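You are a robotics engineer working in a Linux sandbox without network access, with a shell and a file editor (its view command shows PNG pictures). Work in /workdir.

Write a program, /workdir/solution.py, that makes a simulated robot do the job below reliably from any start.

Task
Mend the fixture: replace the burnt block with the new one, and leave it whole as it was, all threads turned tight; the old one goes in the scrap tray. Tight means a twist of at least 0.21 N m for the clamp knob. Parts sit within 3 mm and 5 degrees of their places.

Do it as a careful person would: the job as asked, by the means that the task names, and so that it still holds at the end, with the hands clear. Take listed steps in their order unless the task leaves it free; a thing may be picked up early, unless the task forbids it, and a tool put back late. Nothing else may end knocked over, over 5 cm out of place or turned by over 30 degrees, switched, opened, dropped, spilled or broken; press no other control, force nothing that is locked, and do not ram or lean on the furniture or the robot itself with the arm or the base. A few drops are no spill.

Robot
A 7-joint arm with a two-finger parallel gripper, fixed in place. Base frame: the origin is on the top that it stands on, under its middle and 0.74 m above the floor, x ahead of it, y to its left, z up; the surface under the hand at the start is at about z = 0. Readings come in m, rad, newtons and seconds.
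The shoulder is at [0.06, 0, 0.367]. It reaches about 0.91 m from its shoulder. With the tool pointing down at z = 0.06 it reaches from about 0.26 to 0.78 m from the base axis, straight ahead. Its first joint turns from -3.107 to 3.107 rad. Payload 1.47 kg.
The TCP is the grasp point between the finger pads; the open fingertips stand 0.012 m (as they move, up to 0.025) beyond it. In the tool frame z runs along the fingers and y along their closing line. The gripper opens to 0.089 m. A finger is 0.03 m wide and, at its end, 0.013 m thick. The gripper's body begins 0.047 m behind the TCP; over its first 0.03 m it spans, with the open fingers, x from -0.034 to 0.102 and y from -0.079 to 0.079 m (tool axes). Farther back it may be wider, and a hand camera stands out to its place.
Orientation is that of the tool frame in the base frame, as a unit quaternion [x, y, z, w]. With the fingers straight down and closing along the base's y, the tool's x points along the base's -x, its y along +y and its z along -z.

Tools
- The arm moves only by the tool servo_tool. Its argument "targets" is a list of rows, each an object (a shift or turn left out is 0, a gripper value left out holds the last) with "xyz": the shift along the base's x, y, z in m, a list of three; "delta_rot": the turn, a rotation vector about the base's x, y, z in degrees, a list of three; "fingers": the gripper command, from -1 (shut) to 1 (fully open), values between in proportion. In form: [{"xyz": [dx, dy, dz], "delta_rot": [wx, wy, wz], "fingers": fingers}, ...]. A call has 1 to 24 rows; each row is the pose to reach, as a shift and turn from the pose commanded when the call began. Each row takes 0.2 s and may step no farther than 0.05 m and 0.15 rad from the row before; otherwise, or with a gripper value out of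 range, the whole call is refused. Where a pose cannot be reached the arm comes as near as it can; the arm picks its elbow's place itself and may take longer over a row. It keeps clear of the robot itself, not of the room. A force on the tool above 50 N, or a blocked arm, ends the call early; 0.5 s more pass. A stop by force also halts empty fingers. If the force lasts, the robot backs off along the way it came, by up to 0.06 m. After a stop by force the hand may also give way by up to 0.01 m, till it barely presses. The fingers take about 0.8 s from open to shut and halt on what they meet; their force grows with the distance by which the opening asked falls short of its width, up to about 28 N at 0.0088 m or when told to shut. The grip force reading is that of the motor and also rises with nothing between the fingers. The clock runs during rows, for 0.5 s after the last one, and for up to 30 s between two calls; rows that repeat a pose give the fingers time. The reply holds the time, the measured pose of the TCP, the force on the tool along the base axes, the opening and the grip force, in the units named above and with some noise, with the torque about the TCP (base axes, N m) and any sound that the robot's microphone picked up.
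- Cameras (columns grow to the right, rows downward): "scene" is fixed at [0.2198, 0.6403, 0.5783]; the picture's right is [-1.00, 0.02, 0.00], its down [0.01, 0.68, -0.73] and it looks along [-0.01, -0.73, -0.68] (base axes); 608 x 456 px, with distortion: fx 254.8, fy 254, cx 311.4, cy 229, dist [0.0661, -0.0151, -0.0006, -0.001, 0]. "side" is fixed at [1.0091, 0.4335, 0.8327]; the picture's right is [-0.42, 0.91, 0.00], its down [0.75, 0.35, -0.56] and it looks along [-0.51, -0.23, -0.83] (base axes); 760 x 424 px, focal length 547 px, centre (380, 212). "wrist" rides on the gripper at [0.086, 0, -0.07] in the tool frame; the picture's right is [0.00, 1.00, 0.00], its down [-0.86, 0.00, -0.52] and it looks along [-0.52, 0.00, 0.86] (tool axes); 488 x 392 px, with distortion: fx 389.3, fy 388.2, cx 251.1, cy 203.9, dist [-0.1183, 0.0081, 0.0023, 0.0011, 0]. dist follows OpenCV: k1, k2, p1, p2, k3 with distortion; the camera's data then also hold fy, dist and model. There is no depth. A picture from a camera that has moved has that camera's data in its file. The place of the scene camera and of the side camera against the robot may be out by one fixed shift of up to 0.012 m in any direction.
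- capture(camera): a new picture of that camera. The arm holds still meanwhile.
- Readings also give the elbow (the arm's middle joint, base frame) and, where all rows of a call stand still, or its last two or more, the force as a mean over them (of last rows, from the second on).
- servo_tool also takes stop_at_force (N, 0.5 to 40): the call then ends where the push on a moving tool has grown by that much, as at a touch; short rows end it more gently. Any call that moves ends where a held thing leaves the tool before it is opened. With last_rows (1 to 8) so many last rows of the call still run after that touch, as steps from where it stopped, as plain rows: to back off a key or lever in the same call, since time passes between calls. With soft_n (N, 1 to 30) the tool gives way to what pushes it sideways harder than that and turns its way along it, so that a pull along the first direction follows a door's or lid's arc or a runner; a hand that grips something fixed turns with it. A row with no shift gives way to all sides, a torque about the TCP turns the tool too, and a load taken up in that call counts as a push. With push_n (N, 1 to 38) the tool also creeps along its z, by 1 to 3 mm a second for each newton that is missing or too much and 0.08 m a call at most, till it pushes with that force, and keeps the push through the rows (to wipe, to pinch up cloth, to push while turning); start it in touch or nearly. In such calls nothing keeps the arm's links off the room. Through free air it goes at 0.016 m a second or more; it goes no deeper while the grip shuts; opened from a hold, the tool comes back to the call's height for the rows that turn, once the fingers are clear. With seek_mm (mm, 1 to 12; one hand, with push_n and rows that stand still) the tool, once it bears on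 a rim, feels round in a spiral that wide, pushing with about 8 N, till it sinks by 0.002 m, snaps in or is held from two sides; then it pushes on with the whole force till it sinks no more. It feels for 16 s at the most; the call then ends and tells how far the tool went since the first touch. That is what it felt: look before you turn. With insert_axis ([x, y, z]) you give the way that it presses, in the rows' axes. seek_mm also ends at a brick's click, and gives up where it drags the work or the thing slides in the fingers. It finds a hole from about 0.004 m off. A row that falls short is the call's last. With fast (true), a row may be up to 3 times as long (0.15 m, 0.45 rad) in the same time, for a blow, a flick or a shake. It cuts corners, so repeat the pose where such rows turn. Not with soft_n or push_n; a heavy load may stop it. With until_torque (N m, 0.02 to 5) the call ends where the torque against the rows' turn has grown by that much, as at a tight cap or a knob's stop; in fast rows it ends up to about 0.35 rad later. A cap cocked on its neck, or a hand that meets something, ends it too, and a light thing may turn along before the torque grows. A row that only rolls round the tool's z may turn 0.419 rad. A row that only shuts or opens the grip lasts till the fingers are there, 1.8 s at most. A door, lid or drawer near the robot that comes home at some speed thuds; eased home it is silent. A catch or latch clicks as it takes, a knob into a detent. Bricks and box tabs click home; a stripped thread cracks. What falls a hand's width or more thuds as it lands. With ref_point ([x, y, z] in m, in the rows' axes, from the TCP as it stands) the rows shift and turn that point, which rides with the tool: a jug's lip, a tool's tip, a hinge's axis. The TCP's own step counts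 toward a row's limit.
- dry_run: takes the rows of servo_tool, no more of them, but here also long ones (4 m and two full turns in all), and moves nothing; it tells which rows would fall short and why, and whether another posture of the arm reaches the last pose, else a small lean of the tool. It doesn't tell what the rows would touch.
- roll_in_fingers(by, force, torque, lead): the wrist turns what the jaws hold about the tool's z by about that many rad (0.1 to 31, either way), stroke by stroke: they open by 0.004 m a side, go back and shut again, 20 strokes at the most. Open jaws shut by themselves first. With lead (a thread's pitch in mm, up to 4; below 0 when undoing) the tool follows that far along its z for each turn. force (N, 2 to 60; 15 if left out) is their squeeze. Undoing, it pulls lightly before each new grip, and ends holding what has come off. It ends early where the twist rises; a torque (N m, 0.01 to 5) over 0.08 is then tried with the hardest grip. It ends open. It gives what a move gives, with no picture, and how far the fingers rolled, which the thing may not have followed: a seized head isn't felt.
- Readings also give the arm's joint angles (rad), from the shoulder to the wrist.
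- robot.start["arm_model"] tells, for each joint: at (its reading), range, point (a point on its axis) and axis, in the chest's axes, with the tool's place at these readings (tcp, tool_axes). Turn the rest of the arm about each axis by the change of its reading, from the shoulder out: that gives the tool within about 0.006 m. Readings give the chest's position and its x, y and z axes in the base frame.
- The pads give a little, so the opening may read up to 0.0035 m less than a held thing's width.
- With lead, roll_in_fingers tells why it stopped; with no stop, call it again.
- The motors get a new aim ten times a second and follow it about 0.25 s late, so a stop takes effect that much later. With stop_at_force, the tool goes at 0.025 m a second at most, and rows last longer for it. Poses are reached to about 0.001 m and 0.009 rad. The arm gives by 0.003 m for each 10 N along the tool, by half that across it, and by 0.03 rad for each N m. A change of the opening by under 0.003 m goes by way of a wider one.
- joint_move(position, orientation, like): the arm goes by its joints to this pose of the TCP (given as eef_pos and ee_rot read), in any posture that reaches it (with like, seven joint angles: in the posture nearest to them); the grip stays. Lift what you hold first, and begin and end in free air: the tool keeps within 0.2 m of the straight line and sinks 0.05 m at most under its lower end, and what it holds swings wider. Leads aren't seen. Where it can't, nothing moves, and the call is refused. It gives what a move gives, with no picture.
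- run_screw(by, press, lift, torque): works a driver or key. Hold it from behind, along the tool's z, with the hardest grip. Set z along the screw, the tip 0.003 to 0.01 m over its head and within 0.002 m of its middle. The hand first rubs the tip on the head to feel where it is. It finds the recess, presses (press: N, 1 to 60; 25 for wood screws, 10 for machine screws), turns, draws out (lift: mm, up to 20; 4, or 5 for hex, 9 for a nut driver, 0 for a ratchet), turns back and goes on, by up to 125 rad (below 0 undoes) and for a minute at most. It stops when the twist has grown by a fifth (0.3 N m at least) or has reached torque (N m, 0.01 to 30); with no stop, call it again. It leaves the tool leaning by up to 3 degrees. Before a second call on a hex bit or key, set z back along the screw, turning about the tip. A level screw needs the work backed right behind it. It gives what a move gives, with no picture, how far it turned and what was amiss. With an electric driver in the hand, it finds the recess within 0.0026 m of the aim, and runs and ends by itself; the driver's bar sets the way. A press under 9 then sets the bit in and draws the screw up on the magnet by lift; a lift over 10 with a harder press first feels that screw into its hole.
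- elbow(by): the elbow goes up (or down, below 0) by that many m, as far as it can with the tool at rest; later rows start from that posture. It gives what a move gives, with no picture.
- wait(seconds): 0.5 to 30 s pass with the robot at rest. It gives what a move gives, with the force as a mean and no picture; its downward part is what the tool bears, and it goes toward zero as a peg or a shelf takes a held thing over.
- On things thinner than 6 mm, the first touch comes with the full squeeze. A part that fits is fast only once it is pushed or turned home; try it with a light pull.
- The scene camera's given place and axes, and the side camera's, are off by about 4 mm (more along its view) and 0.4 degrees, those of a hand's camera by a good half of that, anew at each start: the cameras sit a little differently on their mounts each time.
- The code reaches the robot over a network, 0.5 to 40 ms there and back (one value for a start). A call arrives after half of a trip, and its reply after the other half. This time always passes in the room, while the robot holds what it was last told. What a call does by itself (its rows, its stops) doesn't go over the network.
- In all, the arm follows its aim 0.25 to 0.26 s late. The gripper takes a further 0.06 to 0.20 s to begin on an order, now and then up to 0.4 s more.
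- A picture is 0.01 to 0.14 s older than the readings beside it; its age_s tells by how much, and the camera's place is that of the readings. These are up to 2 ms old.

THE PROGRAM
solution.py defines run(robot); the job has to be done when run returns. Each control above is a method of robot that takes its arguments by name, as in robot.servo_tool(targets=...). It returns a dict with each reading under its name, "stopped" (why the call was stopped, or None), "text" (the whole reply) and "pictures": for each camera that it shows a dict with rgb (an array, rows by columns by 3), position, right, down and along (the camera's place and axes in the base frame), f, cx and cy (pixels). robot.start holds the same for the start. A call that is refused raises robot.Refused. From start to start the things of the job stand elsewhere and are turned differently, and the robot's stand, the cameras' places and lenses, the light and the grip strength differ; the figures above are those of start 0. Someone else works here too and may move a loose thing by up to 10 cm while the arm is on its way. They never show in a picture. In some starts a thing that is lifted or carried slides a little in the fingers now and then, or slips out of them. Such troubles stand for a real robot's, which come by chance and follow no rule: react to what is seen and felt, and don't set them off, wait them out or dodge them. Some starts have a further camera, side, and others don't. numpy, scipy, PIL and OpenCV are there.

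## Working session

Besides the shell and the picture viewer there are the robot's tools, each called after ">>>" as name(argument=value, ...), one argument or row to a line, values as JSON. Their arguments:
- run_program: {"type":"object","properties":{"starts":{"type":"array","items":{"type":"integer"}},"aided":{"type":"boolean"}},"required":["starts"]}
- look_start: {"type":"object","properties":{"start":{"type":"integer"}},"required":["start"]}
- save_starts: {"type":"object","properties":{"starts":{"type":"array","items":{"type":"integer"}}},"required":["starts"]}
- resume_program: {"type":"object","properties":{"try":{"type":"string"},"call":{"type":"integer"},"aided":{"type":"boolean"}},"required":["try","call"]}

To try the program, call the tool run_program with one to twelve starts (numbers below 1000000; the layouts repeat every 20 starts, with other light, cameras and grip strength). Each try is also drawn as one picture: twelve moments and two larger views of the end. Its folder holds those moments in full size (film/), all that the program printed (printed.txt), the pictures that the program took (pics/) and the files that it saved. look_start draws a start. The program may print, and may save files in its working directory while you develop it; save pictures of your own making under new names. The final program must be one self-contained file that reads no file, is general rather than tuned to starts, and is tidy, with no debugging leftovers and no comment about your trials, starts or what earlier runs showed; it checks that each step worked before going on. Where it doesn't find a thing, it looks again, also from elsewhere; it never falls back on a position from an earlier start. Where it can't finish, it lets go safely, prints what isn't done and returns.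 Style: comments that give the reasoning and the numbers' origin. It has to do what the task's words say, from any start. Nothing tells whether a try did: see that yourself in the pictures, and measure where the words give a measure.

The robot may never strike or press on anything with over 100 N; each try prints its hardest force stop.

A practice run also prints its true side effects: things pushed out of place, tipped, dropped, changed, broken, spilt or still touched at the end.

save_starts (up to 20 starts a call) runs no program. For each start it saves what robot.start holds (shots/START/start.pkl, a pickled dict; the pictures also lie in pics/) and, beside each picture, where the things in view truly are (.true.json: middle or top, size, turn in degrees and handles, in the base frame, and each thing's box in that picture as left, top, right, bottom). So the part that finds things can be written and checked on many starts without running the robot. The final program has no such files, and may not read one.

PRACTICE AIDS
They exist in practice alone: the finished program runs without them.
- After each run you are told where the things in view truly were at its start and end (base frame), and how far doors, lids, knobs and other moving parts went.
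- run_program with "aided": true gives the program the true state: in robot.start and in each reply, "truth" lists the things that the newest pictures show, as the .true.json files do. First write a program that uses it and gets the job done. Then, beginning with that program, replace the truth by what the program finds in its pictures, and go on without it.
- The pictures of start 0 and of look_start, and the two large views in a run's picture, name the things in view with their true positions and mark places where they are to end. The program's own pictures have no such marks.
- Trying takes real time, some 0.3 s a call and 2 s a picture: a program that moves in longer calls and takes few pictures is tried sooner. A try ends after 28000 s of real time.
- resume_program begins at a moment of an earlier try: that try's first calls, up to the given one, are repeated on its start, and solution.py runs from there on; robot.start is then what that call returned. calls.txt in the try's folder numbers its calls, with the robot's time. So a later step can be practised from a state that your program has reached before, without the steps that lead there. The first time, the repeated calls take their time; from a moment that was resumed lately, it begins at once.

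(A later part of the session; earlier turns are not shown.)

```bash
cd /workdir; cp -r dev dev_bak_11; ls; ls runs | tail -15; wc -l dev/p*.py dev/tail.py; cat dev/mk.sh
```

```text
dev
dev_bak_1
dev_bak_10
dev_bak_11
dev_bak_2
dev_bak_3
dev_bak_4
dev_bak_5
dev_bak_6
dev_bak_7
dev_bak_8
dev_bak_9
pics
runs
shots
solution.py
start0
070_start2911
070_start2913
070_start2914
070_start2918
070_start2919
071_start2902
071_start2906
071_start3000
071_start3002
071_start3005
071_start3006
071_start3008
071_start3011
071_start3013
071_start3018
   744 dev/p1_vision.py
   663 dev/p2_robot.py
   581 dev/p3_job.py
  1988 dev/prog.py
   210 dev/tail.py
  4186 total
cd /workdir/dev
cat p1_vision.py p2_robot.py p3_job.py > prog.py
if [ "$1" = final ]; then cp prog.py ../solution.py; else cat prog.py tail.py | sed "s/^_INJECT = 0.0/_INJECT = ${1:-0.0}/; s/^_TEST = None/_TEST = '${2:-}'/" > ../solution.py; fi
python3 -c "import ast;ast.parse(open('/workdir/solution.py').read())"; wc -l ../solution.py
```

```bash
cd /workdir; cat dev/p2_robot.py
```

```text
# ---------------------------------------------------------------- the arm's build

class Trouble(Exception):
    """A step went wrong in a way that a new look and a new try may mend."""


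class Stuck(Exception):
    """The job can't go on."""


# From the robot's data sheet and arm model.
SHOULDER = np.array([0.06, 0.0, 0.367])
UPPER_ARM, FOREARM = 0.2977, 0.3512
WRIST_BACK, WRIST_ASIDE = 0.247, 0.076      # the wrist's centre, from the TCP
REACH = 0.635           # shoulder to wrist; the stretched arm has 0.649
FOLDED = 0.16           # the same, with the elbow 0.1 rad from its end
NEAREST = 0.21          # the TCP from the shoulder's axis; only low down can leaning fingers get nearer
TWIST = 2.65            # the last joint ends at 3.05 rad
FULL_OPENING = 0.089
HIGH = 0.37             # TCP height at which the fingertips are 8 cm over the leaflet, the tallest thing
# The robot's own column and the overhanging plate of its stand, the latter as the side camera shows it.
STAND = [box(320, 355, 0, 100, y=42), box(150, 150, 0, 450, x=60)]
# A mast stands on that plate's rear left corner. The arm's middle needs this much room from the mast's:
# 25 mm for the mast, 60 mm for a link, and 40 mm that the controller keeps between them.
MAST, MAST_ROOM = np.array([-0.112, 0.17]), 0.125
# The hand as balls (x, y, z, radius; mm, tool frame): body, camera, side box, wrist.
HAND = np.array([(0, 0, -85, 46), (0, 48, -72, 32), (0, -48, -72, 32), (45, 0, -80, 36), (78, 0, -85, 34),
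                 (92, 0, -58, 16), (-35, 0, -95, 35), (0, 0, -140, 52), (0, 0, -195, 55), (0, 0, -247, 60)]) * MM
# The forearm as balls (from the wrist toward the elbow, to the arm's right, radius; mm): it is cranked.
FOREARM_BALLS = np.array([(0, -10, 62), (0, 60, 67), (45, 55, 62), (90, 45, 60), (160, 20, 65), (350, 55, 70)]) * MM


def bearing(point):
    return np.arctan2(point[1], point[0] - SHOULDER[0])


def radius(point):
    return norm(point[:2] - SHOULDER[:2])


def outward(point):
    return unit((point - SHOULDER) * (1, 1, 0))


def leaning_out(point, angle):
    """The turn that swings the fingers, at that point, away from the robot."""
    return pose(turn=angle * np.cross(outward(point), UP))


def wrist_centre(T):
    along, out = T[:3, 2], outward(T[:3, 3])
    return T[:3, 3] - WRIST_BACK * along - WRIST_ASIDE * unit(out - along * (out @ along))


def elbow_above(wrist):
    """Where the elbow is when it is as high as it can be."""
    span = min(norm(wrist - SHOULDER), UPPER_ARM + FOREARM)
    way = unit(wrist - SHOULDER)
    ahead = (UPPER_ARM ** 2 - FOREARM ** 2 + span ** 2) / (2 * span)
    return SHOULDER + ahead * way + np.sqrt(max(UPPER_ARM ** 2 - ahead ** 2, 0)) * unit(UP - way * way[2])


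def forearm_centres(T, elbow=None):
    wrist = wrist_centre(T)
    back = unit((elbow_above(wrist) if elbow is None else elbow) - wrist)
    return wrist + FOREARM_BALLS[:, :2] @ (back, unit(np.cross(back, T[:3, 2])))


def wrist_bend(T):
    """The tool's angle to the forearm's axis, in the arm's plane and across it.
    That axis dips 12.75 degrees more than the line from the elbow."""
    wrist = wrist_centre(T)
    out = outward(wrist)
    tool, forearm = (np.arctan2(-way[2], way @ out) for way in (T[:3, 2], wrist - elbow_above(wrist)))
    return tool - forearm - 12.75 * DEG, abs(np.arcsin(T[:3, 2] @ np.cross(UP, out)))


def mast_gap(T):
    return norm(np.linspace(elbow_above(wrist_centre(T)), T[:3, 3], 15)[:, :2] - MAST, axis=1).min() - MAST_ROOM


def stretch(T):
    return norm(wrist_centre(T) - SHOULDER)


def in_reach(T):
    """T, moved toward the shoulder's axis or away from it as far as the arm needs."""
    while stretch(T) > REACH and radius(T[:3, 3]) > 2 * NEAREST:
        T = pose(-2 * MM * outward(T[:3, 3])) @ T
    while stretch(T) < FOLDED:
        T = pose(2 * MM * outward(T[:3, 3])) @ T
    return T


def lean_and_twist(T):
    """The tool's lean (a rotation vector, in axes that turn with the arm) and the last joint's angle."""
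    local = (pose(turn=(0, 0, -bearing(T[:3, 3]))) @ T)[:3, :3]
    lean = unit(np.cross(-UP, local[:, 2])) * np.arccos(np.clip(-local[2, 2], -1, 1))
    return lean, wrapped(-heading(pose(turn=-lean)[:3, :3] @ local))


def tool_pose(point, twist, lean=(0, 0, 0)):
    """The inverse of lean_and_twist."""
    return level(*point[:2], bearing(point), point[2]) @ pose(turn=lean) @ pointing_down((0, 0, 0), np.pi - twist)


def backed_off(T, by):
    return T @ pose((0, 0, -by))


def straight(A, B, stride=0.03):
    """Poses from A to B (without A), close enough together to be rows of one move."""
    turn = turn_between(A, B)
    count = int(max(norm(B[:3, 3] - A[:3, 3]) / stride, norm(turn) / 0.12)) + 1
    return [nudged(A, np.r_[B[:3, 3] - A[:3, 3], turn] * (k + 1) / count) for k in range(count)]


def arc(A, B, twist, height, bulge):
    """Poses from A to B: up to the height, round the shoulder's axis, and down.
    The twist runs on from the last joint's reading, so that it never meets its end."""
    def polar(T):
        return np.r_[bearing(T[:3, 3]), radius(T[:3, 3]), np.r_[lean_and_twist(T)]]

    start, end = polar(A), polar(B)
    start[-1] = twist + wrapped(start[-1] - twist)
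    count = int(max(norm(B[:2, 3] - A[:2, 3]) / 0.02, abs(end[-1] - start[-1]) / 0.2, 2))
    straightens = wrist_bend(A)[0] * wrist_bend(B)[0] < 0      # with a sideways lean the wrist would flip there
    nearest = np.interp(height, (0.1, 0.3), (NEAREST, NEAREST + 0.06))      # higher up, the hand is beside the column
    corners = [A]
    for share in np.linspace(0, 1, count + 1):
        angle, far, *lean, twist = start + share * (end - start)
        if straightens:
            lean[0] = np.interp(share, (0, 0.3, 0.7, 1), (start[2], 0, 0, end[2]))
        far = max(far + bulge * np.sin(np.pi * share), nearest)
        point = np.array([SHOULDER[0] + far * np.cos(angle), far * np.sin(angle), height])
        corners.append(in_reach(tool_pose(point, twist, lean)))
    corners.append(B)
    return [T for a, b in zip(corners, corners[1:]) for T in straight(a, b)]


def finger_points(opening):
    """Points on both fingers; at the tips so close together that no wall of the tray fits between."""
    tip, half = fingertip(opening) / MM, opening / 2 / MM
    finger = np.vstack([grid(np.linspace(-15, 15, 7), np.linspace(half, half + 13, 4), (tip,)),
                        grid((-15, 0, 15), (half, half + 13), (tip - 14,)),
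                        grid((-16, 16), (half + 30,), (tip - 30, tip - 50))]) * MM
    return np.vstack([finger, finger * (1, -1, 1)])


class Arm:
    """The robot's controls, in terms of tool poses."""

    def __init__(self, robot):
        self.robot = robot
        self.note(robot.start)
        self.mount = inv(self.tool) @ camera_pose(robot.start['pictures']['wrist'])
        self.correction = np.eye(4)         # the true hand camera, in the frame of the stated one
        self.before = self.tool             # where the last move began
        self.grip = None                    # the held thing's pose in the tool frame

    def note(self, reply):
        self.reply = reply
        self.tool = pose(reply['eef_pos'], Rotation.from_quat(reply['ee_rot']).as_rotvec())
        self.opening = reply['width']
        self.joints = reply['joint angles']
        self.twist = self.joints[-1]
        return reply['stopped']

    def do(self, control, **arguments):
        """Call a control; returns why it stopped, or None."""
        try:
            return self.note(getattr(self.robot, control)(**arguments))
        except self.robot.Refused as refusal:
            raise Trouble(f'{control} was refused: {refusal}')

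    def view(self, picture):
        return View(picture, self.mount, self.correction, self.opening)

    def picture(self, camera):
        return self.robot.capture(camera=camera)['pictures'][camera]

    def follow(self, path, **options):
        """Run the poses as rows. They count from the measured pose, which makes up for any sag."""
        start = self.before = self.tool
        for first in range(0, len(path), 24):
            leg = path[first:first + 24]
            rows = [{'xyz': (T[:3, 3] - start[:3, 3]).tolist(), 'delta_rot': (turn_between(start, T) / DEG).tolist()}
                    for T in leg]
            stopped = self.do('servo_tool', targets=rows, **options)
            if stopped:
                return stopped
            start = leg[-1]
        return None

    def feel_to(self, goal, force):
        """A slow straight move that ends at a touch; says whether it did."""
        return bool(self.follow(straight(self.tool, goal, 5 * MM), stop_at_force=force))

    def settle(self, goal, about=(0, 0, 0), force=6):
        """Bring a point of the tool frame to within 0.45 mm: a single move misses by up to 1 mm."""
        for _ in range(7):
            miss, askew = apply(goal, about) - apply(self.tool, about), norm(turn_between(self.tool, goal))
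            if norm(miss[:2]) < 0.45 * MM and abs(miss[2]) < 0.8 * MM and askew < 0.6 * DEG:
                break
            if self.feel_to(goal, force):
                break

    def set_opening(self, opening):
        self.do('servo_tool', targets=[{'fingers': float(np.clip(2 * opening / FULL_OPENING - 1, -1, 1))}])

    def raise_elbow(self):
        """Clearances are reckoned with the elbow up; swung aside, it could meet the leaflet or a wall."""
        for allowed in (3 * MM, 15 * MM, 15 * MM):
            if self.elbow_droop() > allowed:
                self.do('elbow', by=float(self.elbow_droop() + 3 * MM))

    def elbow_droop(self):
        return elbow_above(wrist_centre(self.tool))[2] - self.reply['elbow'][2]

    def swing(self, T, like):
        """Go to T by the joints, in the posture nearest to these angles."""
        orientation = Rotation.from_matrix(T[:3, :3]).as_quat().tolist()
        self.do('joint_move', position=T[:3, 3].tolist(), orientation=orientation, like=np.array(like).tolist())


# ---------------------------------------------------------------- the bench

class Thing:
    def __init__(self, name, shape, T=None):
        self.name, self.shape, self.pose = name, shape, T
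        self.cramped = []       # places (xy) where it could be had only with a makeshift grip
        self.shaky = False      # whether it has slid in the fingers, or could not be made out there
        self.misses = 0         # how often it has not gone into its seat
        self.doubted = {}       # for each check, whether it held things up last time

    def in_doubt(self, check, passed):
        """A failed check calls for a fresh start. If it then fails again, the picture is at fault (the hand's
        shade dulls colours and edges), and the work goes on by feel."""
        self.doubted[check] = not passed and not self.doubted.get(check)
        return self.doubted[check]


PLAY = 10 * MM          # between each open finger and the thing
LEAST_PLAY = 3 * MM     # the same in a tight corner: a thing's place is known to about 1 mm, and so is the hand's
MAP_CELL = 5 * MM


def map_index(xy):
    cells = np.clip(((xy - BENCH_CORNER) / MAP_CELL).round(), 0, (BENCH_SIZE / MAP_CELL).astype(int) - 1)
    return tuple(np.moveaxis(cells.astype(int), -1, 0))


class Bench:
    """What stands where, and how the hand gets about among it."""

    def __init__(self, robot):
        self.arm = Arm(robot)
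        self.cameras = [name for name in robot.start['pictures'] if name != 'wrist']
        self.overviews = [View(robot.start['pictures'][name]) for name in self.cameras]
        self.overviews.append(self.arm.view(robot.start['pictures']['wrist']))
        self.outline = bench_outline(self.overviews)
        self.airspace = None                # the outline, opened toward the side where there is no wall
        self.frame = None                   # the pose of the fixture's base
        self.leaflet = Thing('leaflet', LEAFLET)
        self.tray = Thing('scrap tray', TRAY)
        self.knob = Thing('knob', KNOB)
        self.plate = Thing('guide plate', PLATE)
        self.burnt = Thing('burnt block', BURNT)
        self.sound = Thing('sound block', BLOCK)
        self.new = Thing('new block', BLOCK)
        self.parts = [self.knob, self.plate, self.burnt, self.sound, self.new]
        self.things = self.parts + [self.tray, self.leaflet]
        self.held = None
        self.free = np.zeros(bench_cells(MAP_CELL).shape[:2], bool)     # where bare mat was seen
        self.failed = []                    # tool poses that led to trouble

    # -- room

    def solids(self, things):
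        """(solid, pose) of the fixture's base and of those things that lie at a known place."""
        placed = [(solid, thing.pose) for thing in things if thing.pose is not None and thing is not self.held
                  for solid in thing.shape.walls]
        return placed + [(solid, self.frame) for solid in FRAME if self.frame is not None]

    def clearance(self, poses, opening=None, empty=False):
        """Over these tool poses: the least gap at the fingers and the load, and that at the hand and forearm."""
        fine = finger_points(self.arm.opening if opening is None else opening)
        if self.held and not empty:
            fine = np.vstack([fine, apply(self.arm.grip, self.held.shape.points)])
        centres = np.array([np.vstack([apply(T, fine), apply(T, HAND[:, :3]), forearm_centres(T)]) for T in poses])
        distance = centres[..., 2].copy()
        for solid, T in self.solids(self.things):
            distance = np.minimum(distance, solid.distance(apply(inv(T), centres)))
        hand = np.s_[:, :-len(FOREARM_BALLS)]       # the arm itself keeps its links off its stand
        for solid in STAND:
            distance[hand] = np.minimum(distance[hand], solid.distance(centres[hand]))
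        room = distance[:, len(fine):] - np.r_[HAND[:, 3], FOREARM_BALLS[:, 2]]
        return distance[:, :len(fine)].min(), min(room.min(), *map(mast_gap, poses))

    def overhang(self, T):
        """How far the hand stands out over the bench's outline."""
        return (self.outline.distance(apply(T, HAND[:, :3])) + HAND[:, 3]).max()

    def wall_gap(self, T):
        """How far the forearm is from where a wall may stand. Unlike the hand, it has no sense of touch."""
        if self.airspace is None:
            return np.inf
        return -(self.airspace.distance(forearm_centres(T)) + FOREARM_BALLS[:, 2]).max()

    def effort(self, T, opening=None, gap=0.8 * MM, empty=False):
        """What speaks against a tool pose; infinite where it can't be taken."""
        lean, twist = lean_and_twist(T)
        if not FOLDED < stretch(T) < REACH or abs(twist) > TWIST or (radius(T[:3, 3]) < NEAREST and T[2, 3] > 0.1):
            return np.inf
        fine, room = self.clearance([T], opening, empty)
        if fine < gap or room < 0:
            return np.inf
        tried = sum(1.5 * (1 - apart / 0.08) for F in self.failed       # what failed will fail close by, too
< truncated lines 321-392 >
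        return None

    def step_out(self):
        """Hemmed in, the hand goes a few centimetres to where it has most room."""
        arm = self.arm
        least = min(*self.clearance([arm.tool]), 5 * MM) - 1.5 * MM
        ways = [straight(arm.tool, in_reach(pose(step) @ arm.tool), 0.01)
                for step in grid((-40, 0, 40), (-40, 0, 40), (15,)) * MM]
        ways = [way for way in ways if min(self.clearance(way)) > least]
        self.go_along(max(ways, key=lambda way: sum(self.clearance(way[-1:])), default=[]))

    def rise(self):
        """Up to where nothing is in the way. Close to its column the arm first goes outward; close to
        the mast it can't rise far, so there it also goes ahead, once the fingers are higher than the leaflet."""
        arm = self.arm
        point = arm.tool[:3, 3]
        if radius(point) < 0.28 and point[2] < 0.25:
            way_out = straight(arm.tool, pose((0.3 - radius(point)) * outward(point) + 0.04 * UP) @ arm.tool)
            if min(self.clearance(way_out)) > 0:
                arm.follow(way_out)
        lack = max(HIGH - arm.tool[2, 3], 0)
        goals = [in_reach(pose((ahead, 0, lack)) @ arm.tool) for ahead in np.arange(0, 0.3, 0.02)]
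        goal = next((T for T in goals if mast_gap(T) > 0), goals[0])
        if goal is not goals[0]:
            arm.follow(straight(arm.tool, raised(arm.tool, max(lack - 0.07, 0))))
        arm.follow(straight(arm.tool, goal))
        self.check_load()

    def unwind(self, limit):
        """Joints 5 and 7, or 1 and 3, can get wound against each other till one has no travel left.
        Straight moves don't undo that; a move by the joints, high over the bench, does."""
        arm = self.arm
        twist = np.clip(lean_and_twist(arm.tool)[1], -2, 2)
        if abs(arm.joints[4]) > max(limit, 2):
            self.rise()
            for lean in (0, 30, 50):        # the straighter the wrist ends, the less the tool strays on the way
                with contextlib.suppress(Trouble):
                    if arm.tool[2, 3] > HIGH - 0.1 and abs(arm.joints[4]) > 2:
                        goal = in_reach(tool_pose(arm.tool[:3, 3], twist, (0, -lean * DEG, 0)))
                        arm.swing(goal, [*arm.joints[:4], 0, 1 - lean * DEG, twist])
            self.check_load()
        if abs(arm.joints[2]) > limit or abs(arm.joints[0]) > 2.9:
            self.travel(tool_pose(self.over_bench(0.41), twist))     # the upper arm is plumb there: nothing else moves
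            arm.swing(arm.tool, [bearing(arm.tool[:3, 3]), 0, 0, *arm.joints[3:]])

    def check_load(self):
        """Notice an empty hand, and note that the thing is to be sought below it."""
        if self.held and (self.arm.opening < 8 * MM or self.arm.reply['grasp_force'] < 2):
            self.lose()

    def lose(self):
        thing, self.held = self.held, None
        T = self.arm.tool @ self.arm.grip
        back = (self.arm.before - self.arm.tool)[:2, 3]         # the arm runs on some 6 cm before it stops
        thing.pose = thing.shape.resting(level(0, 0, heading(T)), T[:2, 3] + unit(back) * min(norm(back), 0.06))
        raise Trouble(f'the {thing.name} has slipped out of the fingers')

    # -- looking

    def look(self, at=None):
        """A picture of the hand camera; whatever else is known to be there may hide edges of the thing looked at."""
        view = self.arm.view(self.arm.picture('wrist'))
        if self.held and self.held is not at:
            view.cover(self.held.shape.solids, view.tool @ self.arm.grip)
        if not self.held:
            self.free |= bench_map([view], 'mat', 0, MAP_CELL)
            self.free &= ~bench_map([view], 'orange', 0.01, MAP_CELL) & ~bench_map([view], 'red', 0.01, MAP_CELL)
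        if at and at is not self.held:
            view.screens += self.solids([thing for thing in self.things if thing is not at])
        return view

    def viewpoint(self, point, distance, unlike=()):
        """Go where the point shows just above the fingers (24 degrees off the tool's axis, from the camera),
        that far beyond the TCP; and from another side than in the given views."""
        camera = self.arm.mount[:3, 3]

        def aimed(twist, lean, far):
            beside = camera[0] - (far - camera[2]) * np.tan(24 * DEG)
            return tool_pose(point, twist, (0, -lean * DEG, 0)) @ pose((-beside, 0, -far))

        def effort(T):
            alike = sum(norm(turn_between(view.tool, T)) < 70 * DEG for view in unlike)
            return self.effort(T, gap=15 * MM) + 5 * norm(T[:3, 3] - point) + alike

        leans = (0, 12, 25, 40) if radius(point) > 0.3 else (0, 12, -15, -30)       # degrees outward
        best = min((aimed(twist, lean, distance + farther) for lean in leans for farther in (0, 0.05, 0.15)
                    for twist in [self.arm.twist, *np.arange(-150, 151, 30) * DEG]), key=effort)
        if effort(best) == np.inf:
            raise Trouble(f'there is no room to look at {point.round(3)}')
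        self.travel(best)

    def lookalikes(self, thing, view):
        """The pixels of other things that have this one's colour, and of the leaflet, which pictures every part."""
        others = {'orange': [self.burnt, self.sound, self.new], 'black': [self.burnt]}
        mask = np.zeros_like(view.open)
        for other in others.get(thing.shape.colours[0][0], []) + [self.leaflet]:
            if other is not thing and other is not self.held and other.pose is not None:
                mask |= view.silhouette(other.shape.solids, other.pose, grow=2)
        return mask

    def recognise(self, thing, views, guess):
        """The likeness and pose of the best match in the pictures, starting from the guess."""
        shape = thing.shape

        def fitted(T):
            T = fit_at_rest(shape, views, T)
            taken = any(other.pose is not None and norm(other.pose[:3, 3] - T[:3, 3]) < 8 * MM
                        for other in self.parts if other is not thing and other.shape.solids is shape.solids)
            borne = -6 < shape.lowest(T) / MM < STUD_TOP + 15        # neither sunk nor afloat, as far as one view tells
            score = likeness(shape, views, T) if borne and not taken else 0
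            score *= 0.6 if wrong_face(shape, views, T) else 1
            return score, T

        def plausible(match):
            """Things mostly stand upright, and on something. What shows few edges fits easily:
            a block's underside, or a thing that is mostly outside the picture."""
            score, T = match
            upright = (0.05 if shape is PLATE and abs(T[2, 2]) > 0.9 else 0.2) * (tilt(T) < 30 * DEG)
            shown = views[-1].inside(views[-1].pixels(apply(T, shape.points)), 0).mean()
            return score * min(shown / 0.6, 1) * (1 + upright + 0.1 * (abs(shape.off_floor(T)) < MM))

        matches = [fitted(guess)]
        if matches[0][0] < SURE:
            for blob, point in blobs(views[-1], shape, self.lookalikes(thing, views[-1])):
                covers = [fit_blob(shape, views[-1], blob, point, rest, any_height=True) for rest in shape.rests]
                matches += [fitted(T) for overlap, T in covers if overlap > 0.5]
            if shape is PLATE:
                matches += [fitted(T @ face) for T in propped_plates(views[-1], apply(guess, shape.middle))
                            for face in (np.eye(4), shape.upended)]
        score, T = max(matches, key=plausible)
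        if 0.2 < score < SURE:          # it may lean on something
            matches += [fitted(nudged(T, np.r_[0, 0, 0, sign * 17 * DEG * T[:3, axis]], shape.middle))
                        for axis in range(3) if abs(T[2, axis]) < 0.8 for sign in (1, -1)]
        score, T = max(matches, key=plausible)
        if shape.marks.size and (tilt(T) > 45 * DEG or 0.2 < score < SURE):
            matches.append(fitted(T @ shape.upended))
        score, T = max(matches, key=plausible)
        swapped = thing.pose is not None and T[:3, 0] @ thing.pose[:3, 0] < 0      # both ends look alike: keep them
        return score, T @ level(0, 0, np.pi * swapped)

    def over_bench(self, far):
        """The point high over the bench, that far from the shoulder's axis, that is farthest from its edges."""
        points = [apply(level(SHOULDER[0], 0, angle), (far, 0, HIGH)) for angle in np.arange(-110, 111, 5) * DEG]
        return min(points, key=self.outline.distance)

    def sweep(self):
        """Look over the whole bench from high up; yields the new views from each place."""
        self.rise()
        for far in (0.45, 0.32, 0.62):
            views = self.ring_of_views(self.over_bench(far), HIGH)
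            yield views + [View(self.arm.picture(name)) for name in self.cameras]

    def guesses(self, thing):
        """Where to seek a thing: where it was, then round there from higher up, then everywhere."""
        def seen_in(views):
            return sightings(thing.shape, views, lambda view: self.lookalikes(thing, view))[:3]

        if thing.pose is not None:
            yield thing.pose
            self.viewpoint(thing.pose[:3, 3], 0.3)
            yield from seen_in([self.look()])
        for views in self.sweep():
            yield from seen_in(views)

    def locate(self, thing):
        """Find the thing and measure it from close by; returns the views that show it.
        One view tells its height poorly, so unless it plainly lies flat on a floor, two are taken."""
        shape = thing.shape
        distance = 0.17 if thing is self.tray else 0.13 if thing is self.plate else 0.10
        if self.arm.opening < 0.05:         # shut fingers would hide it
            self.arm.set_opening(0.06)
        for T in self.guesses(thing):
            views = []
            for _ in range(3):
                aim = apply(T, shape.middle)
                try:
                    self.viewpoint(aim, distance, unlike=views[-1:])
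                except Trouble:
                    break
                views = views[-1:] + [self.look(thing)]
                score, T = self.recognise(thing, views[-1:], T)
                if score < FAINT:
                    break
                centred = norm(apply(T, shape.middle) - aim) < 30 * MM
                flat = tilt(T) < 1 * DEG and (shape.is_round or abs(shape.off_floor(T)) < 0.5 * MM)
                if score >= SURE and centred and flat:
                    thing.pose = T
                    return views[-1:]
                if len(views) == 2:
                    score, both = self.recognise(thing, views, T)
                    if score >= LIKELY:
                        thing.pose = both
                        return views
        raise Stuck(f'the {thing.name} is nowhere to be seen')

    def survey(self):
        """Find everything before anything is taken apart."""
        self.arm.set_opening(FULL_OPENING)
        self.rise()
        self.arm.raise_elbow()
        self.unwind(0.7)
        for views in itertools.chain([self.overviews], self.sweep()):
            score, T = max((find_fixture(view) for view in views), key=lambda match: match[0])
            if score > 0.6 and self.survey_from(T):
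                break
        else:
            raise Stuck('the fixture is nowhere to be seen')
        self.inspect()
        for thing in (self.tray, self.new):
            found = sightings(thing.shape, self.overviews, lambda view: view.silhouette(FIXTURE.solids, self.frame, 6))
            thing.pose = found[0] if found else None
            if thing.pose is None:
                self.locate(thing)

    def ring_of_views(self, centre, height, aside=0.0):
        """Four views, a quarter turn apart. aside (m) shifts them toward the camera's side, and to the
        left and right in turn: without that, a roll of the camera would pass for a turn of the thing."""
        views = []
        for k, twist in enumerate(np.array([-135, -45, 45, 135]) * DEG * (1 if self.arm.twist < 0 else -1)):
            T = in_reach(tool_pose(np.r_[centre[:2], height], twist) @ pose((aside, aside * (-1) ** k, 0)))
            while min(self.clearance([T])) < 15 * MM and T[2, 3] < HIGH:
                T = in_reach(raised(T, 0.02))
            self.travel(T)
            views.append(self.look())
        return views

    def survey_from(self, guess):
        """Look all round from above the supposed fixture; says whether it is the fixture."""
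        views = self.ring_of_views(guess[:3, 3], HIGH)
        score, T = max((find_fixture(view) for view in views[:2]), key=lambda match: match[0])
        found = score > 0.6 and self.calibrate(views, T)
        self.overviews = self.overviews + views
        self.outline = bench_outline(self.overviews)
        if found:
            self.leaflet.pose = fit_pose(LEAFLET, views, find_leaflet(self.overviews, self.frame)[1], LYING_FLAT)
            corners, front = self.outline.corners, -self.leaflet.pose[:3, 1]    # it faces where people stand
            self.airspace = Solid(np.vstack([corners, corners + front]) / MM)
        return found

    def seat(self, height, x=0):
        return self.frame @ pose((x * MM, 0, height * MM))

    def calibrate(self, views, guess):
        """Measure the fixture and the camera's mount; says whether that worked. Everything else hangs on it, so a
        fit must match most edges (a true one has 0.8 or more), and leave the camera within 3 spreads of its aim."""
        for view in views:
            view.screens += [(solid, raised(guess, KNOB_SEAT * MM)) for solid in KNOB.solids]
        T, correction = fit_mount(views, guess)
        if agreement(FIXTURE, views, T) < 0.65 or norm(turn_between(np.eye(4), correction)) > 3 * MOUNT_ERROR[-1]:
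            for view in views:
                view.pose = view.given @ self.arm.correction
            return False
        self.frame, self.arm.correction = T, correction
        self.plate.pose, self.knob.pose = self.seat(PLATE_SEAT), self.seat(KNOB_SEAT)
        return True

    def inspect(self):
        """Measure the fixture finely from close by, and see which of its blocks is burnt."""
        views = self.ring_of_views(self.frame[:3, 3], 0.17, 0.035)
        if not self.calibrate(views, self.frame):
            raise Trouble('the fixture could not be measured')
        orange = {x: self.orange_in_window(views, x) for x in (-POCKET_X, POCKET_X)}
        self.pocket = min(orange, key=orange.get)
        if orange[self.pocket] > 0.3 or orange[-self.pocket] < 0.5:
            raise Trouble('it is not plain which block is burnt')
        self.burnt.pose, self.sound.pose = self.seat(POCKET_FLOOR, self.pocket), self.seat(POCKET_FLOOR, -self.pocket)

    def orange_in_window(self, views, x):
        points = apply(self.seat(POCKET_FLOOR + 20, x), grid(np.linspace(-9, 9, 5), (-3, 0, 3), (0,)) * MM)
        seen, orange = np.hstack([np.array(view.sample('orange', points)) & view.shows(points) for view in views])
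        return orange.sum() / max(seen.sum(), 1)
```

```bash
cd /workdir; sed -n 318,395p dev/p2_robot.py
```

```text
        if fine < gap or room < 0:
            return np.inf
        tried = sum(1.5 * (1 - apart / 0.08) for F in self.failed       # what failed will fail close by, too
                    if (apart := norm(T[:3, 3] - F[:3, 3])) < 0.08 and norm(turn_between(T, F)) < 20 * DEG)
        # A sideways lean uses up travel of the last joint; with the wrist nearly straight, it may flip it over.
        bend, sideways = wrist_bend(T)
        flips = sideways > max(8 * DEG, 3 * bend) or bend < 0 and norm(lean) > 15 * DEG
        by_wall = np.clip(3 - self.wall_gap(T) / (20 * MM), 0, 6)       # on its way the elbow may stray by 6 cm
        return (0.1 * abs(twist - self.arm.twist) + max(abs(twist) + 1.2 * sideways - 2, 0) + norm(lean) + 1.5 * flips
                + max(1 - room / (30 * MM), 0) + max(self.overhang(T) / 0.1, 0) + by_wall + tried)

    def ways_to(self, goal):
        """Paths to the goal, the lowest first: what slips from low down stays upright and near."""
        arm = self.arm
        if norm(goal[:3, 3] - arm.tool[:3, 3]) < 0.12 and norm(turn_between(arm.tool, goal)) < 15 * DEG:
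            yield straight(arm.tool, goal)
        lowest = max(arm.tool[2, 3], goal[2, 3])
        heights = [lowest + by for by in (0, 0.02, 0.04, 0.07, 0.12, 0.2) if lowest + by < HIGH] + [max(HIGH, lowest)]
        bulges = {bulge: abs(bulge) / 2 for bulge in (0, -0.03, -0.06, 0.06, -0.14, 0.14)}
        if self.held:                   # keep it 10 cm in from the bench's edge
            for bulge in bulges:
                way = np.array(arc(arm.tool, goal, arm.twist, lowest, bulge))[:, :3, 3]
                bulges[bulge] += max(self.outline.distance(way).max() + 0.1, 0)
        for height, bulge in sorted(itertools.product(heights, bulges), key=lambda way: way[0] + bulges[way[1]]):
            yield arc(arm.tool, goal, arm.twist, height, bulge)

    def clear_way(self, goal):
        """The first path that is as clear as its ends; failing that, the clearest, if any will do. However tight
        the ends are, the fingers and the load keep 10 mm in between: else the stud could pass between two rows."""
        ends = [self.arm.tool, goal]
        wanted = np.minimum(self.clearance(ends), 15 * MM) - 1.5 * MM
        path, best = None, -np.inf
        for way in self.ways_to(goal):
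            gaps = self.clearance(way)
            between = [T for T in way if all(norm((T - end)[:2, 3]) > 10 * MM or norm(turn_between(end, T)) > 10 * DEG
                                             for end in ends)]
            spare = min(*(gaps - wanted), self.clearance(between)[0] - 10 * MM if between else 0)
            if min(gaps) >= min(*wanted, 5 * MM) and spare > best + 0.5 * MM:
                path, best = way, spare
                if spare > -0.5 * MM:
                    break
        return path

    def travel(self, goal):
        arm = self.arm
        path = self.clear_way(goal)
        stopped = self.go_along(path + [goal]) if path else 'no way there is clear'     # a last row to come to rest
        self.check_load()
        if stopped or norm(arm.tool[:3, 3] - goal[:3, 3]) > 6 * MM or norm(turn_between(arm.tool, goal)) > 3 * DEG:
            self.failed.append(goal)
            if not path:
                self.step_out()
            raise Trouble(f'the hand did not get to {goal[:3, 3].round(3)}: {stopped or "it fell short"}')
        arm.raise_elbow()
        if arm.elbow_droop() > 25 * MM and self.forearm_room() < 30 * MM:
            self.failed += [goal] * 3
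            raise Trouble('the elbow will not go up, and the forearm has too little room')

    def forearm_room(self):
        centres = forearm_centres(self.arm.tool, self.arm.reply['elbow'])
        return min(((solid.distance(apply(inv(T), centres)) - FOREARM_BALLS[:, 2]).min()
                    for solid, T in self.solids(self.things)), default=np.inf)

    def go_along(self, path):
        """The hand feels its way with a load that may not be where it is thought to be;
        and near the mat's edge, 2 cm beyond the outline, where a wall may stand."""
        arm = self.arm
        shaky = bool(self.held and self.held.shaky)
        for wary, leg in itertools.groupby(path, lambda T: shaky or max(self.overhang(T), -self.wall_gap(T)) > 15 * MM):
            stopped = arm.follow(list(leg), **({'stop_at_force': 10} if wary else {}))
            if stopped:
                self.check_load()
                arm.feel_to(straight(arm.tool, arm.before, 0.02)[0], 15)
                arm.raise_elbow()
                return stopped
        return None

    def step_out(self):
```

```bash
cd /workdir; sed -n 1,300p dev/p3_job.py
```

```text
# ---------------------------------------------------------------- handling

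# The hand's lean about its closing line (above 0 the camera goes up) at which it clears the bench.
LEAN_RANGE = (-35 * DEG, 56 * DEG)


def proper_grip(shape, yaw=0.0):
    """The tool, in the thing's frame: square over its middle, closing across its width."""
    return pointing_down((0, 0, shape.tips + fingertip(shape.size[1])), yaw)


def seat_cost(shape, k):
    """A part fits in any of its seats, but the plate goes back the way round that it was if the arm allows."""
    return 1.5 * k * (shape is PLATE)


def setting_down(shape, grip, slack=12 * DEG):
    """The tool's orientation that sets a held thing down upright, or else as near to that as a quarter turn
    allows; and how many quarter turns it will then lack. By slack, it may be left to settle by itself."""
    if abs(grip[1, 2]) > 0.7:       # held by top and foot; the plate, on its edge, lies down from 13 degrees on
        return pointing_down((0, 0, 0), 0) @ pose(turn=(-25 * DEG * np.sign(grip[1, 2]) * (shape is PLATE), 0, 0)), 1
    pitch = np.arctan2(grip[0, 2], -grip[2, 2])
    options = [(abs(quarters), abs(lean), lean) for quarters in (-2, -1, 0, 1, 2)
               for lean in [pitch + quarters * np.pi / 2] if abs(lean - np.clip(lean, *LEAN_RANGE)) < slack]
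    quarters, _, lean = min(options)
    return pointing_down((0, 0, 0), 0) @ pose(turn=(0, np.clip(lean, *LEAN_RANGE), 0)), quarters


def makeshift_grips(shape, T):
    """Grips (tool pose, width, cost) for a thing that lies toppled, askew or out of straight reach."""
    if shape.is_round:
        across = np.arctan2(T[2, 1], T[2, 0]) + np.pi / 2
        lines = [(apply(level(0, 0, across + k * 30 * DEG), (1, 0, 0)), shape.size[1]) for k in range(12)]
        lines += [(sign * UP, shape.size[2]) for sign in (1, -1)]       # for when it has rolled up against something
    else:
        axes = (1, 2) if shape is PLATE else (0, 1)
        lines = [(sign * np.eye(3)[k], shape.size[k]) for k in axes for sign in (1, -1)]
    shifts = np.insert(grid(*[np.arange(-24, 25, 1.5) * MM] * 2), 1, 0, axis=1)
    for (line, width), lean in itertools.product(lines, (0, 8, -8, 15, -15, 25, -25, 35, -35, 45, 55)):
        y = T[:3, :3] @ line
        if abs(y[2]) > np.sin(28 * DEG):
            continue
        z = unit(y * y[2] - UP)
        tool = np.eye(4)
        tool[:3] = np.c_[np.cross(y, z), y, z, apply(T, shape.middle if line[2] else shape.handle.mean(0))]
        tool = backed_off(tool @ pose(turn=(0, lean * DEG, 0)), fingertip(width))
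        grip = inv(tool) @ T
        later, quarters = setting_down(shape, grip, 3 * DEG)        # the rest of the slack is for slips and errors
        # Shift the pads to cover most of the handle, yet stay off the bench both now and when setting down.
        tips = np.vstack([finger_points(width), finger_points(width + 2 * PLAY)])
        now, then = (apply(R, tips)[:, 2].min() + shifts @ R[2, :3] - shape.lowest(R @ grip) for R in (tool, later))
        off_pad = np.abs(apply(grip, shape.handle)[None] - shifts[:, None] - (fingertip(width) - 14 * MM) * UP)
        covered = ((off_pad[..., 0] < 15 * MM) & (off_pad[..., 2] < 14 * MM)).mean(1)       # a pad is 30 by 28 mm
        # Higher or to one side, they may clear the tray's floor, the fixture's base or the tray's rim.
        for margin, aside in grid((2, 7, POCKET_FLOOR + 1, 29), (0, -7, 7, -14, 14)) * MM:
            merit = (covered - 40 * np.abs(shifts[:, 0] - aside)) * (now > margin) * (then > 2 * MM)
            if merit.max() > 0.15:
                cost = 3 + 5 * quarters - 2 * merit.max() + 50 * abs(aside) + 2 * abs(line[2])
                yield tool @ pose(shifts[merit.argmax()]), width, cost
    if shape is PLATE and tilt(T) < 50 * DEG:       # by its bridge, from inside its recesses: needs no room round it
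        for yaw in (-90 * DEG, 90 * DEG):
            yield T @ pointing_down((0, 0, 8 * MM + fingertip(BRIDGE * MM)), yaw), BRIDGE * MM, 2


def distinct(grips):
    """The cheapest of these grips for each orientation of the tool."""
    dearest_first = sorted(grips, key=lambda grip: -grip[-1])
    return {tuple(grip[0][:3, :3].round(2).ravel()): grip for grip in dearest_first}.values()


class Hands(Bench):
    """Picking things up and putting them down."""

    def grip_effort(self, tool, width, play=PLAY):
        return max(self.effort(backed_off(tool, by), width + 2 * play, empty=True) for by in (0, 0.03))

    def choose_grip(self, thing, seats, play=PLAY):
        """The best grip, if any, as (tool pose, width, opening on the way to it):
        the proper one if it can be had, and can then reach a seat."""
        shape, T = thing.shape, thing.pose
        options = []
        if tilt(T) < 20 * DEG:
            for yaw in np.arange(0, 360, 30 if shape.is_round else 180) * DEG:
                grip = proper_grip(shape, yaw)
                awkward = [2 * (abs(lean_and_twist(seat @ grip)[1]) > TWIST - 0.1) + seat_cost(shape, k)
                           for k, seat in enumerate(seats)]
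                options.append((T @ grip, shape.size[1], min(awkward, default=0)))

        def effort(option):
            tool, width, cost = option
            return cost + self.grip_effort(tool, width, play)

        best = min(options, key=effort, default=None)
        if best is None or effort(best) > 2.5:
            best = min(options + list(makeshift_grips(shape, T)), key=effort, default=None)
        if best is None or effort(best) == np.inf:
            return None
        if tilt(T) < 20 * DEG and not any(best is option for option in options):
            thing.cramped.append(T[:2, 3])
        return best[0], best[1], best[1] + 2 * play

    def distance_to_others(self, thing, T):
        """How far the thing, lying at T, would be from everything else, as seen from above."""
        outline = apply(T, thing.shape.points) * (1, 1, 0) + 2 * MM * UP
        return min(solid.distance(apply(inv(S), outline)).min()
                   for solid, S in self.solids([other for other in self.things if other is not thing]))

    def pick(self, thing, views, seats):
        """Grip the thing that the views have just shown, and lift it clear."""
        arm, shape = self.arm, thing.shape
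        grip = self.choose_grip(thing, seats)
        if grip is None and self.push_clear(thing):
            return
        grip = grip or self.choose_grip(thing, seats, LEAST_PLAY)
        if grip is None:
            raise Trouble(f'the fingers have no room at the {thing.name}')
        tool, width, opening = grip
        depth = apply(inv(tool) @ thing.pose, shape.corners)[:, 2].min()
        arm.set_opening(opening)
        self.travel(backed_off(tool, fingertip(arm.opening) - depth + 12 * MM))
        # A last look from just above: it gives a second line of sight, and someone may have moved the thing.
        views = views + [self.look(thing)]
        T = fit_at_rest(shape, views, thing.pose)
        seen = likeness(shape, views, T) >= LIKELY
        if not seen:            # lines of sight can miss each other by 1 mm: then the close one counts
            T = fit_pose(shape, views[-1:], thing.pose, LYING_FLAT)
            seen = likeness(shape, views[-1:], T) >= LIKELY and norm(T[:3, 3] - thing.pose[:3, 3]) < 3 * MM
        if thing.in_doubt('where it was', seen):
            raise Trouble(f'the {thing.name} is no longer as it was')
        T = T if seen else thing.pose
        if shape.is_round:      # the fit can't tell its turn about its own axis
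            T = T @ level(0, 0, -heading(inv(thing.pose) @ T))
        tool, thing.pose = T @ inv(thing.pose) @ tool, T
        self.close_on(thing, tool, width)
        self.lift()

    def pushes(self, thing):
        """Ways to slide a thing with the shut fingers flat on one of its sides: (tool pose, run-up, shift)."""
        shape, T = thing.shape, thing.pose
        middle = apply(T, shape.middle)
        side = T[:3, np.abs(T[2, :2]).argmin()]         # the more level one of its x and y axes
        yaws = np.arctan2(side[1], side[0]) + np.arange(4) * np.pi / 2
        for yaw in yaws:
            ahead = level(0, 0, yaw)[:3, 0]
            tools = [pose(turn=aside * outward(middle)) @ leaning_out(middle, lean) @ pointing_down((0, 0, 0), turn)
                     for lean, aside in grid((0, 15, 30, -15), (0, 20, -20)) * DEG for turn in yaws]
            for k, tool in enumerate(tools):
                tips = apply(tool, finger_points(0))
                tips = tips[tips[:, 2] < tips[:, 2].min() + 20 * MM]
                back = ((middle - apply(T, shape.corners)) @ ahead).max() + ((tips - tips.mean(0)) @ ahead).max()
                place = middle - tips.mean(0) - (back + 5 * MM) * ahead
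                tools[k] = pose((*place[:2], shape.lowest(T) + 3 * MM - tips[:, 2].min())) @ tool
            tool = min(tools, key=lambda tool: self.effort(tool, 0))
            if self.effort(tool, 0) < np.inf:           # far off square, the fingers would slide along the side
                for aslant, length in grid((0, -10, 10), (25, 50, 80, 110, 140)):
                    yield tool, 5 * MM * ahead, level(0, 0, yaw + aslant * DEG)[:3, 0] * length * MM

    def push_clear(self, thing):
        """The fingers have no room round the thing: slide it over bare mat to where they have, if there is a way."""
        arm, shape, T = self.arm, thing.shape, thing.pose
        grips, pushes = distinct(makeshift_grips(shape, T)), list(self.pushes(thing))
        gap = min(self.distance_to_others(thing, T), 3 * MM) - 1 * MM

        def effort(tool, _, shift):
            way = [pose(share * shift) for share in np.linspace(0, 1, 8)]
            if any(self.distance_to_others(thing, S @ T) < gap or self.effort(S @ tool, 0) == np.inf for S in way):
                return np.inf
            S = way[-1]
            bare = self.free[map_index(apply(S @ T, shape.points)[:, :2])].mean()
            return (min((cost + self.grip_effort(S @ grip, width) for grip, width, cost in grips), default=0)
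                    + 15 * norm(shift) - 50 * min(self.distance_to_others(thing, S @ T), 0.04) - 10 * bare)

        thing.pose = None           # it is no obstacle to itself
        efforts = [effort(*push) for push in pushes]
        thing.pose = T
        if min(efforts, default=np.inf) == np.inf:
            return False
        tool, run_up, shift = pushes[np.argmin(efforts)]
        arm.set_opening(0)
        self.travel(in_reach(raised(tool, 45 * MM)))
        if arm.feel_to(tool, 4) or arm.feel_to(pose(run_up + shift) @ tool, 10):
            self.failed.append(tool)
        thing.pose = pose((arm.tool - tool)[:3, 3] * (1, 1, 0) - run_up) @ T
        arm.feel_to(in_reach(pose(45 * MM * UP - run_up) @ arm.tool), 15)
        return True

    def close_on(self, thing, tool, width):
        arm = self.arm
        above, opening = arm.tool, arm.opening
        if arm.feel_to(tool, 4):        # a fingertip is on something: grip just over that
            arm.feel_to(backed_off(arm.tool, 1 * MM), 10)
        else:
            arm.settle(tool)
        if norm(arm.tool[:3, 3] - tool[:3, 3]) < 8 * MM:
            arm.set_opening(0)
            if abs(arm.opening - width) < 3.5 * MM:
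                self.held, arm.grip, thing.shaky = thing, inv(arm.tool) @ thing.pose, False
                arm.grip[1, 3] -= apply(arm.grip, thing.shape.middle)[1]      # the fingers centre it
                return
            arm.set_opening(opening)
        self.failed.append(tool)
        arm.feel_to(above, 15)
        raise Trouble(f'the fingers did not get hold of the {thing.name}')

    def lift(self):
        """Straight up, gently in case it is caught, till the load is well clear of everything."""
        arm = self.arm
        by = next((by for by in np.arange(15, 90, 2) * MM if self.clearance([raised(arm.tool, by)])[0] > 12 * MM), 0.09)
        goal = in_reach(raised(arm.tool, by))
        stopped = arm.feel_to(goal, 15)
        if stopped and arm.opening > 8 * MM:
            arm.do('wait', seconds=0.8)
        self.check_load()
        if stopped and goal[2, 3] - arm.tool[2, 3] > 5 * MM:
            thing = self.held
            self.let_go()
            raise Trouble(f'the {thing.name} is caught')

    def measure_grip(self, view):
        """See how the load sits in the fingers. The pads leave it free only to slide between them."""
        shape, arm = HELD_BLOCK if self.held.shape is BLOCK else self.held.shape, self.arm

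        def fitted(grip, x, z, pitch, spread):
            T = fit_edges(shape, [view], lambda step: view.tool @ nudged(grip, step, shape.middle), spread,
                          start=np.array([x * MM, 0, z * MM, 0, pitch * DEG, 0]))
            return likeness(shape, [view], T), inv(view.tool) @ T

        def best_of(grip, slides, spread):
            return max((fitted(grip, *slide, spread) for slide in slides), key=lambda match: match[0])

        def bettered(match, grip, slides):
            slid = best_of(grip, slides, (8 * MM, 0.7 * MM, 8 * MM, 1.5 * DEG, 15 * DEG, 1.5 * DEG))
            return slid if slid[0] > match[0] + 0.08 else match

        # A chamfer is only 1.5 mm wide, so from a single start the fit could take one of its edges for the other.
        tight = (1.5 * MM, 0.7 * MM, 1.5 * MM, 1 * DEG, 3 * DEG, 1.5 * DEG)
        best = unmoved = best_of(arm.grip, grid((0, -1, 1), (0, 1), (0,)), tight)
        if best[0] < SURE:
            best = bettered(best, arm.grip, grid((-6, 0, 6), (0, 6), (-20, 0, 20)))
        if best[0] < SURE and shape is PLATE:       # the fit may have caught on the wrong cross edges
            best = bettered(best, best[1], grid((-12, -6, 6, 12), (0,), (0,)))
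        # In the hand's shade it shows fewer of its edges; but of many slides tried, one may fit as well by chance.
        seen = best[0] >= LIKELY - 0.1 * (best is unmoved)
        if seen:
            arm.grip = best[1]
        self.held.shaky = not seen or best is not unmoved
        return seen

    def let_go(self):
        """Open the fingers and draw them off the thing."""
        arm, thing = self.arm, self.held
        thing.pose, self.held = arm.tool @ arm.grip, None
        depth = apply(arm.grip, thing.shape.corners)[:, 2].min()
        arm.set_opening(arm.opening + 2 * PLAY)
        arm.feel_to(in_reach(backed_off(arm.tool, fingertip(arm.opening) - depth + 20 * MM)), 15)

    def set_down(self, spots, in_tray=False, sequel=lambda xy, yaw: 0):
        """Lower the load at the best of these (xy, yaw, outward lean, cost) till it rests, and let go.
        sequel: what speaks against a spot when the thing is to be taken up again."""
        arm, shape = self.arm, self.held.shape

        def tool_at(xy, yaw, lean):
            T = leaning_out(np.r_[xy, 0], lean) @ level(0, 0, yaw) @ setting_down(shape, arm.grip)[0] @ arm.grip
            return raised(shape.resting(T, xy), in_tray * TRAY_FLOOR * MM) @ inv(arm.grip)

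        def effort(spot):
            return self.effort(raised(tool_at(*spot), 3 * MM), arm.opening + 2 * PLAY, gap=0)

        least, best = np.inf, None
        for *spot, cost in sorted(spots, key=lambda spot: spot[-1]):
            if cost < least and (cost := cost + effort(spot)) < least and (cost := cost + sequel(*spot[:2])) < least:
                least, best = cost, spot
        if best is None:
            raise Trouble(f'there is no room to set the {self.held.name} down')
        self.travel(in_reach(raised(tool_at(*best), 15 * MM + in_tray * TRAY.size[2])))
        above, view = arm.tool, self.look(self.held)
        sure = self.measure_grip(view)
        if in_tray and view.share('mat', apply(self.tray.pose, TRAY_FACE)) > 0.1:
            print('the scrap tray is no longer where it was')
            return self.park()          # to look for it with an empty hand
        tool = tool_at(*best)
        if norm(turn_between(above, tool)) > 8 * DEG and effort(best) > least + 0.5:
            raise Trouble(f'the {self.held.name} has turned in the fingers')
        arm.feel_to(raised(tool, above[2, 3] - tool[2, 3]), 6)
        arm.feel_to(raised(tool, -8 * MM), 4)
        self.check_load()
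        if sure and arm.tool[2, 3] - tool[2, 3] > 8 * MM:       # the flattest thing on the bench is 10 mm high
            self.failed.append(raised(tool, 3 * MM))
            arm.feel_to(above, 15)
            raise Trouble(f'something lies where the {self.held.name} was to go')
        self.let_go()

    def park(self):
        """Set the load down on bare mat: near by, in easy reach, and with up to 5 cm of room round it."""
        arm, shape = self.arm, self.held.shape
        cells = np.insert(bench_cells(MAP_CELL), 2, 2 * MM, axis=2)
        room = (cv2.distanceTransform(self.free.astype(np.uint8), cv2.DIST_L2, 5) - 0.5) * MAP_CELL
        for solid, T in self.solids(self.things) + [(solid, np.eye(4)) for solid in STAND]:
```

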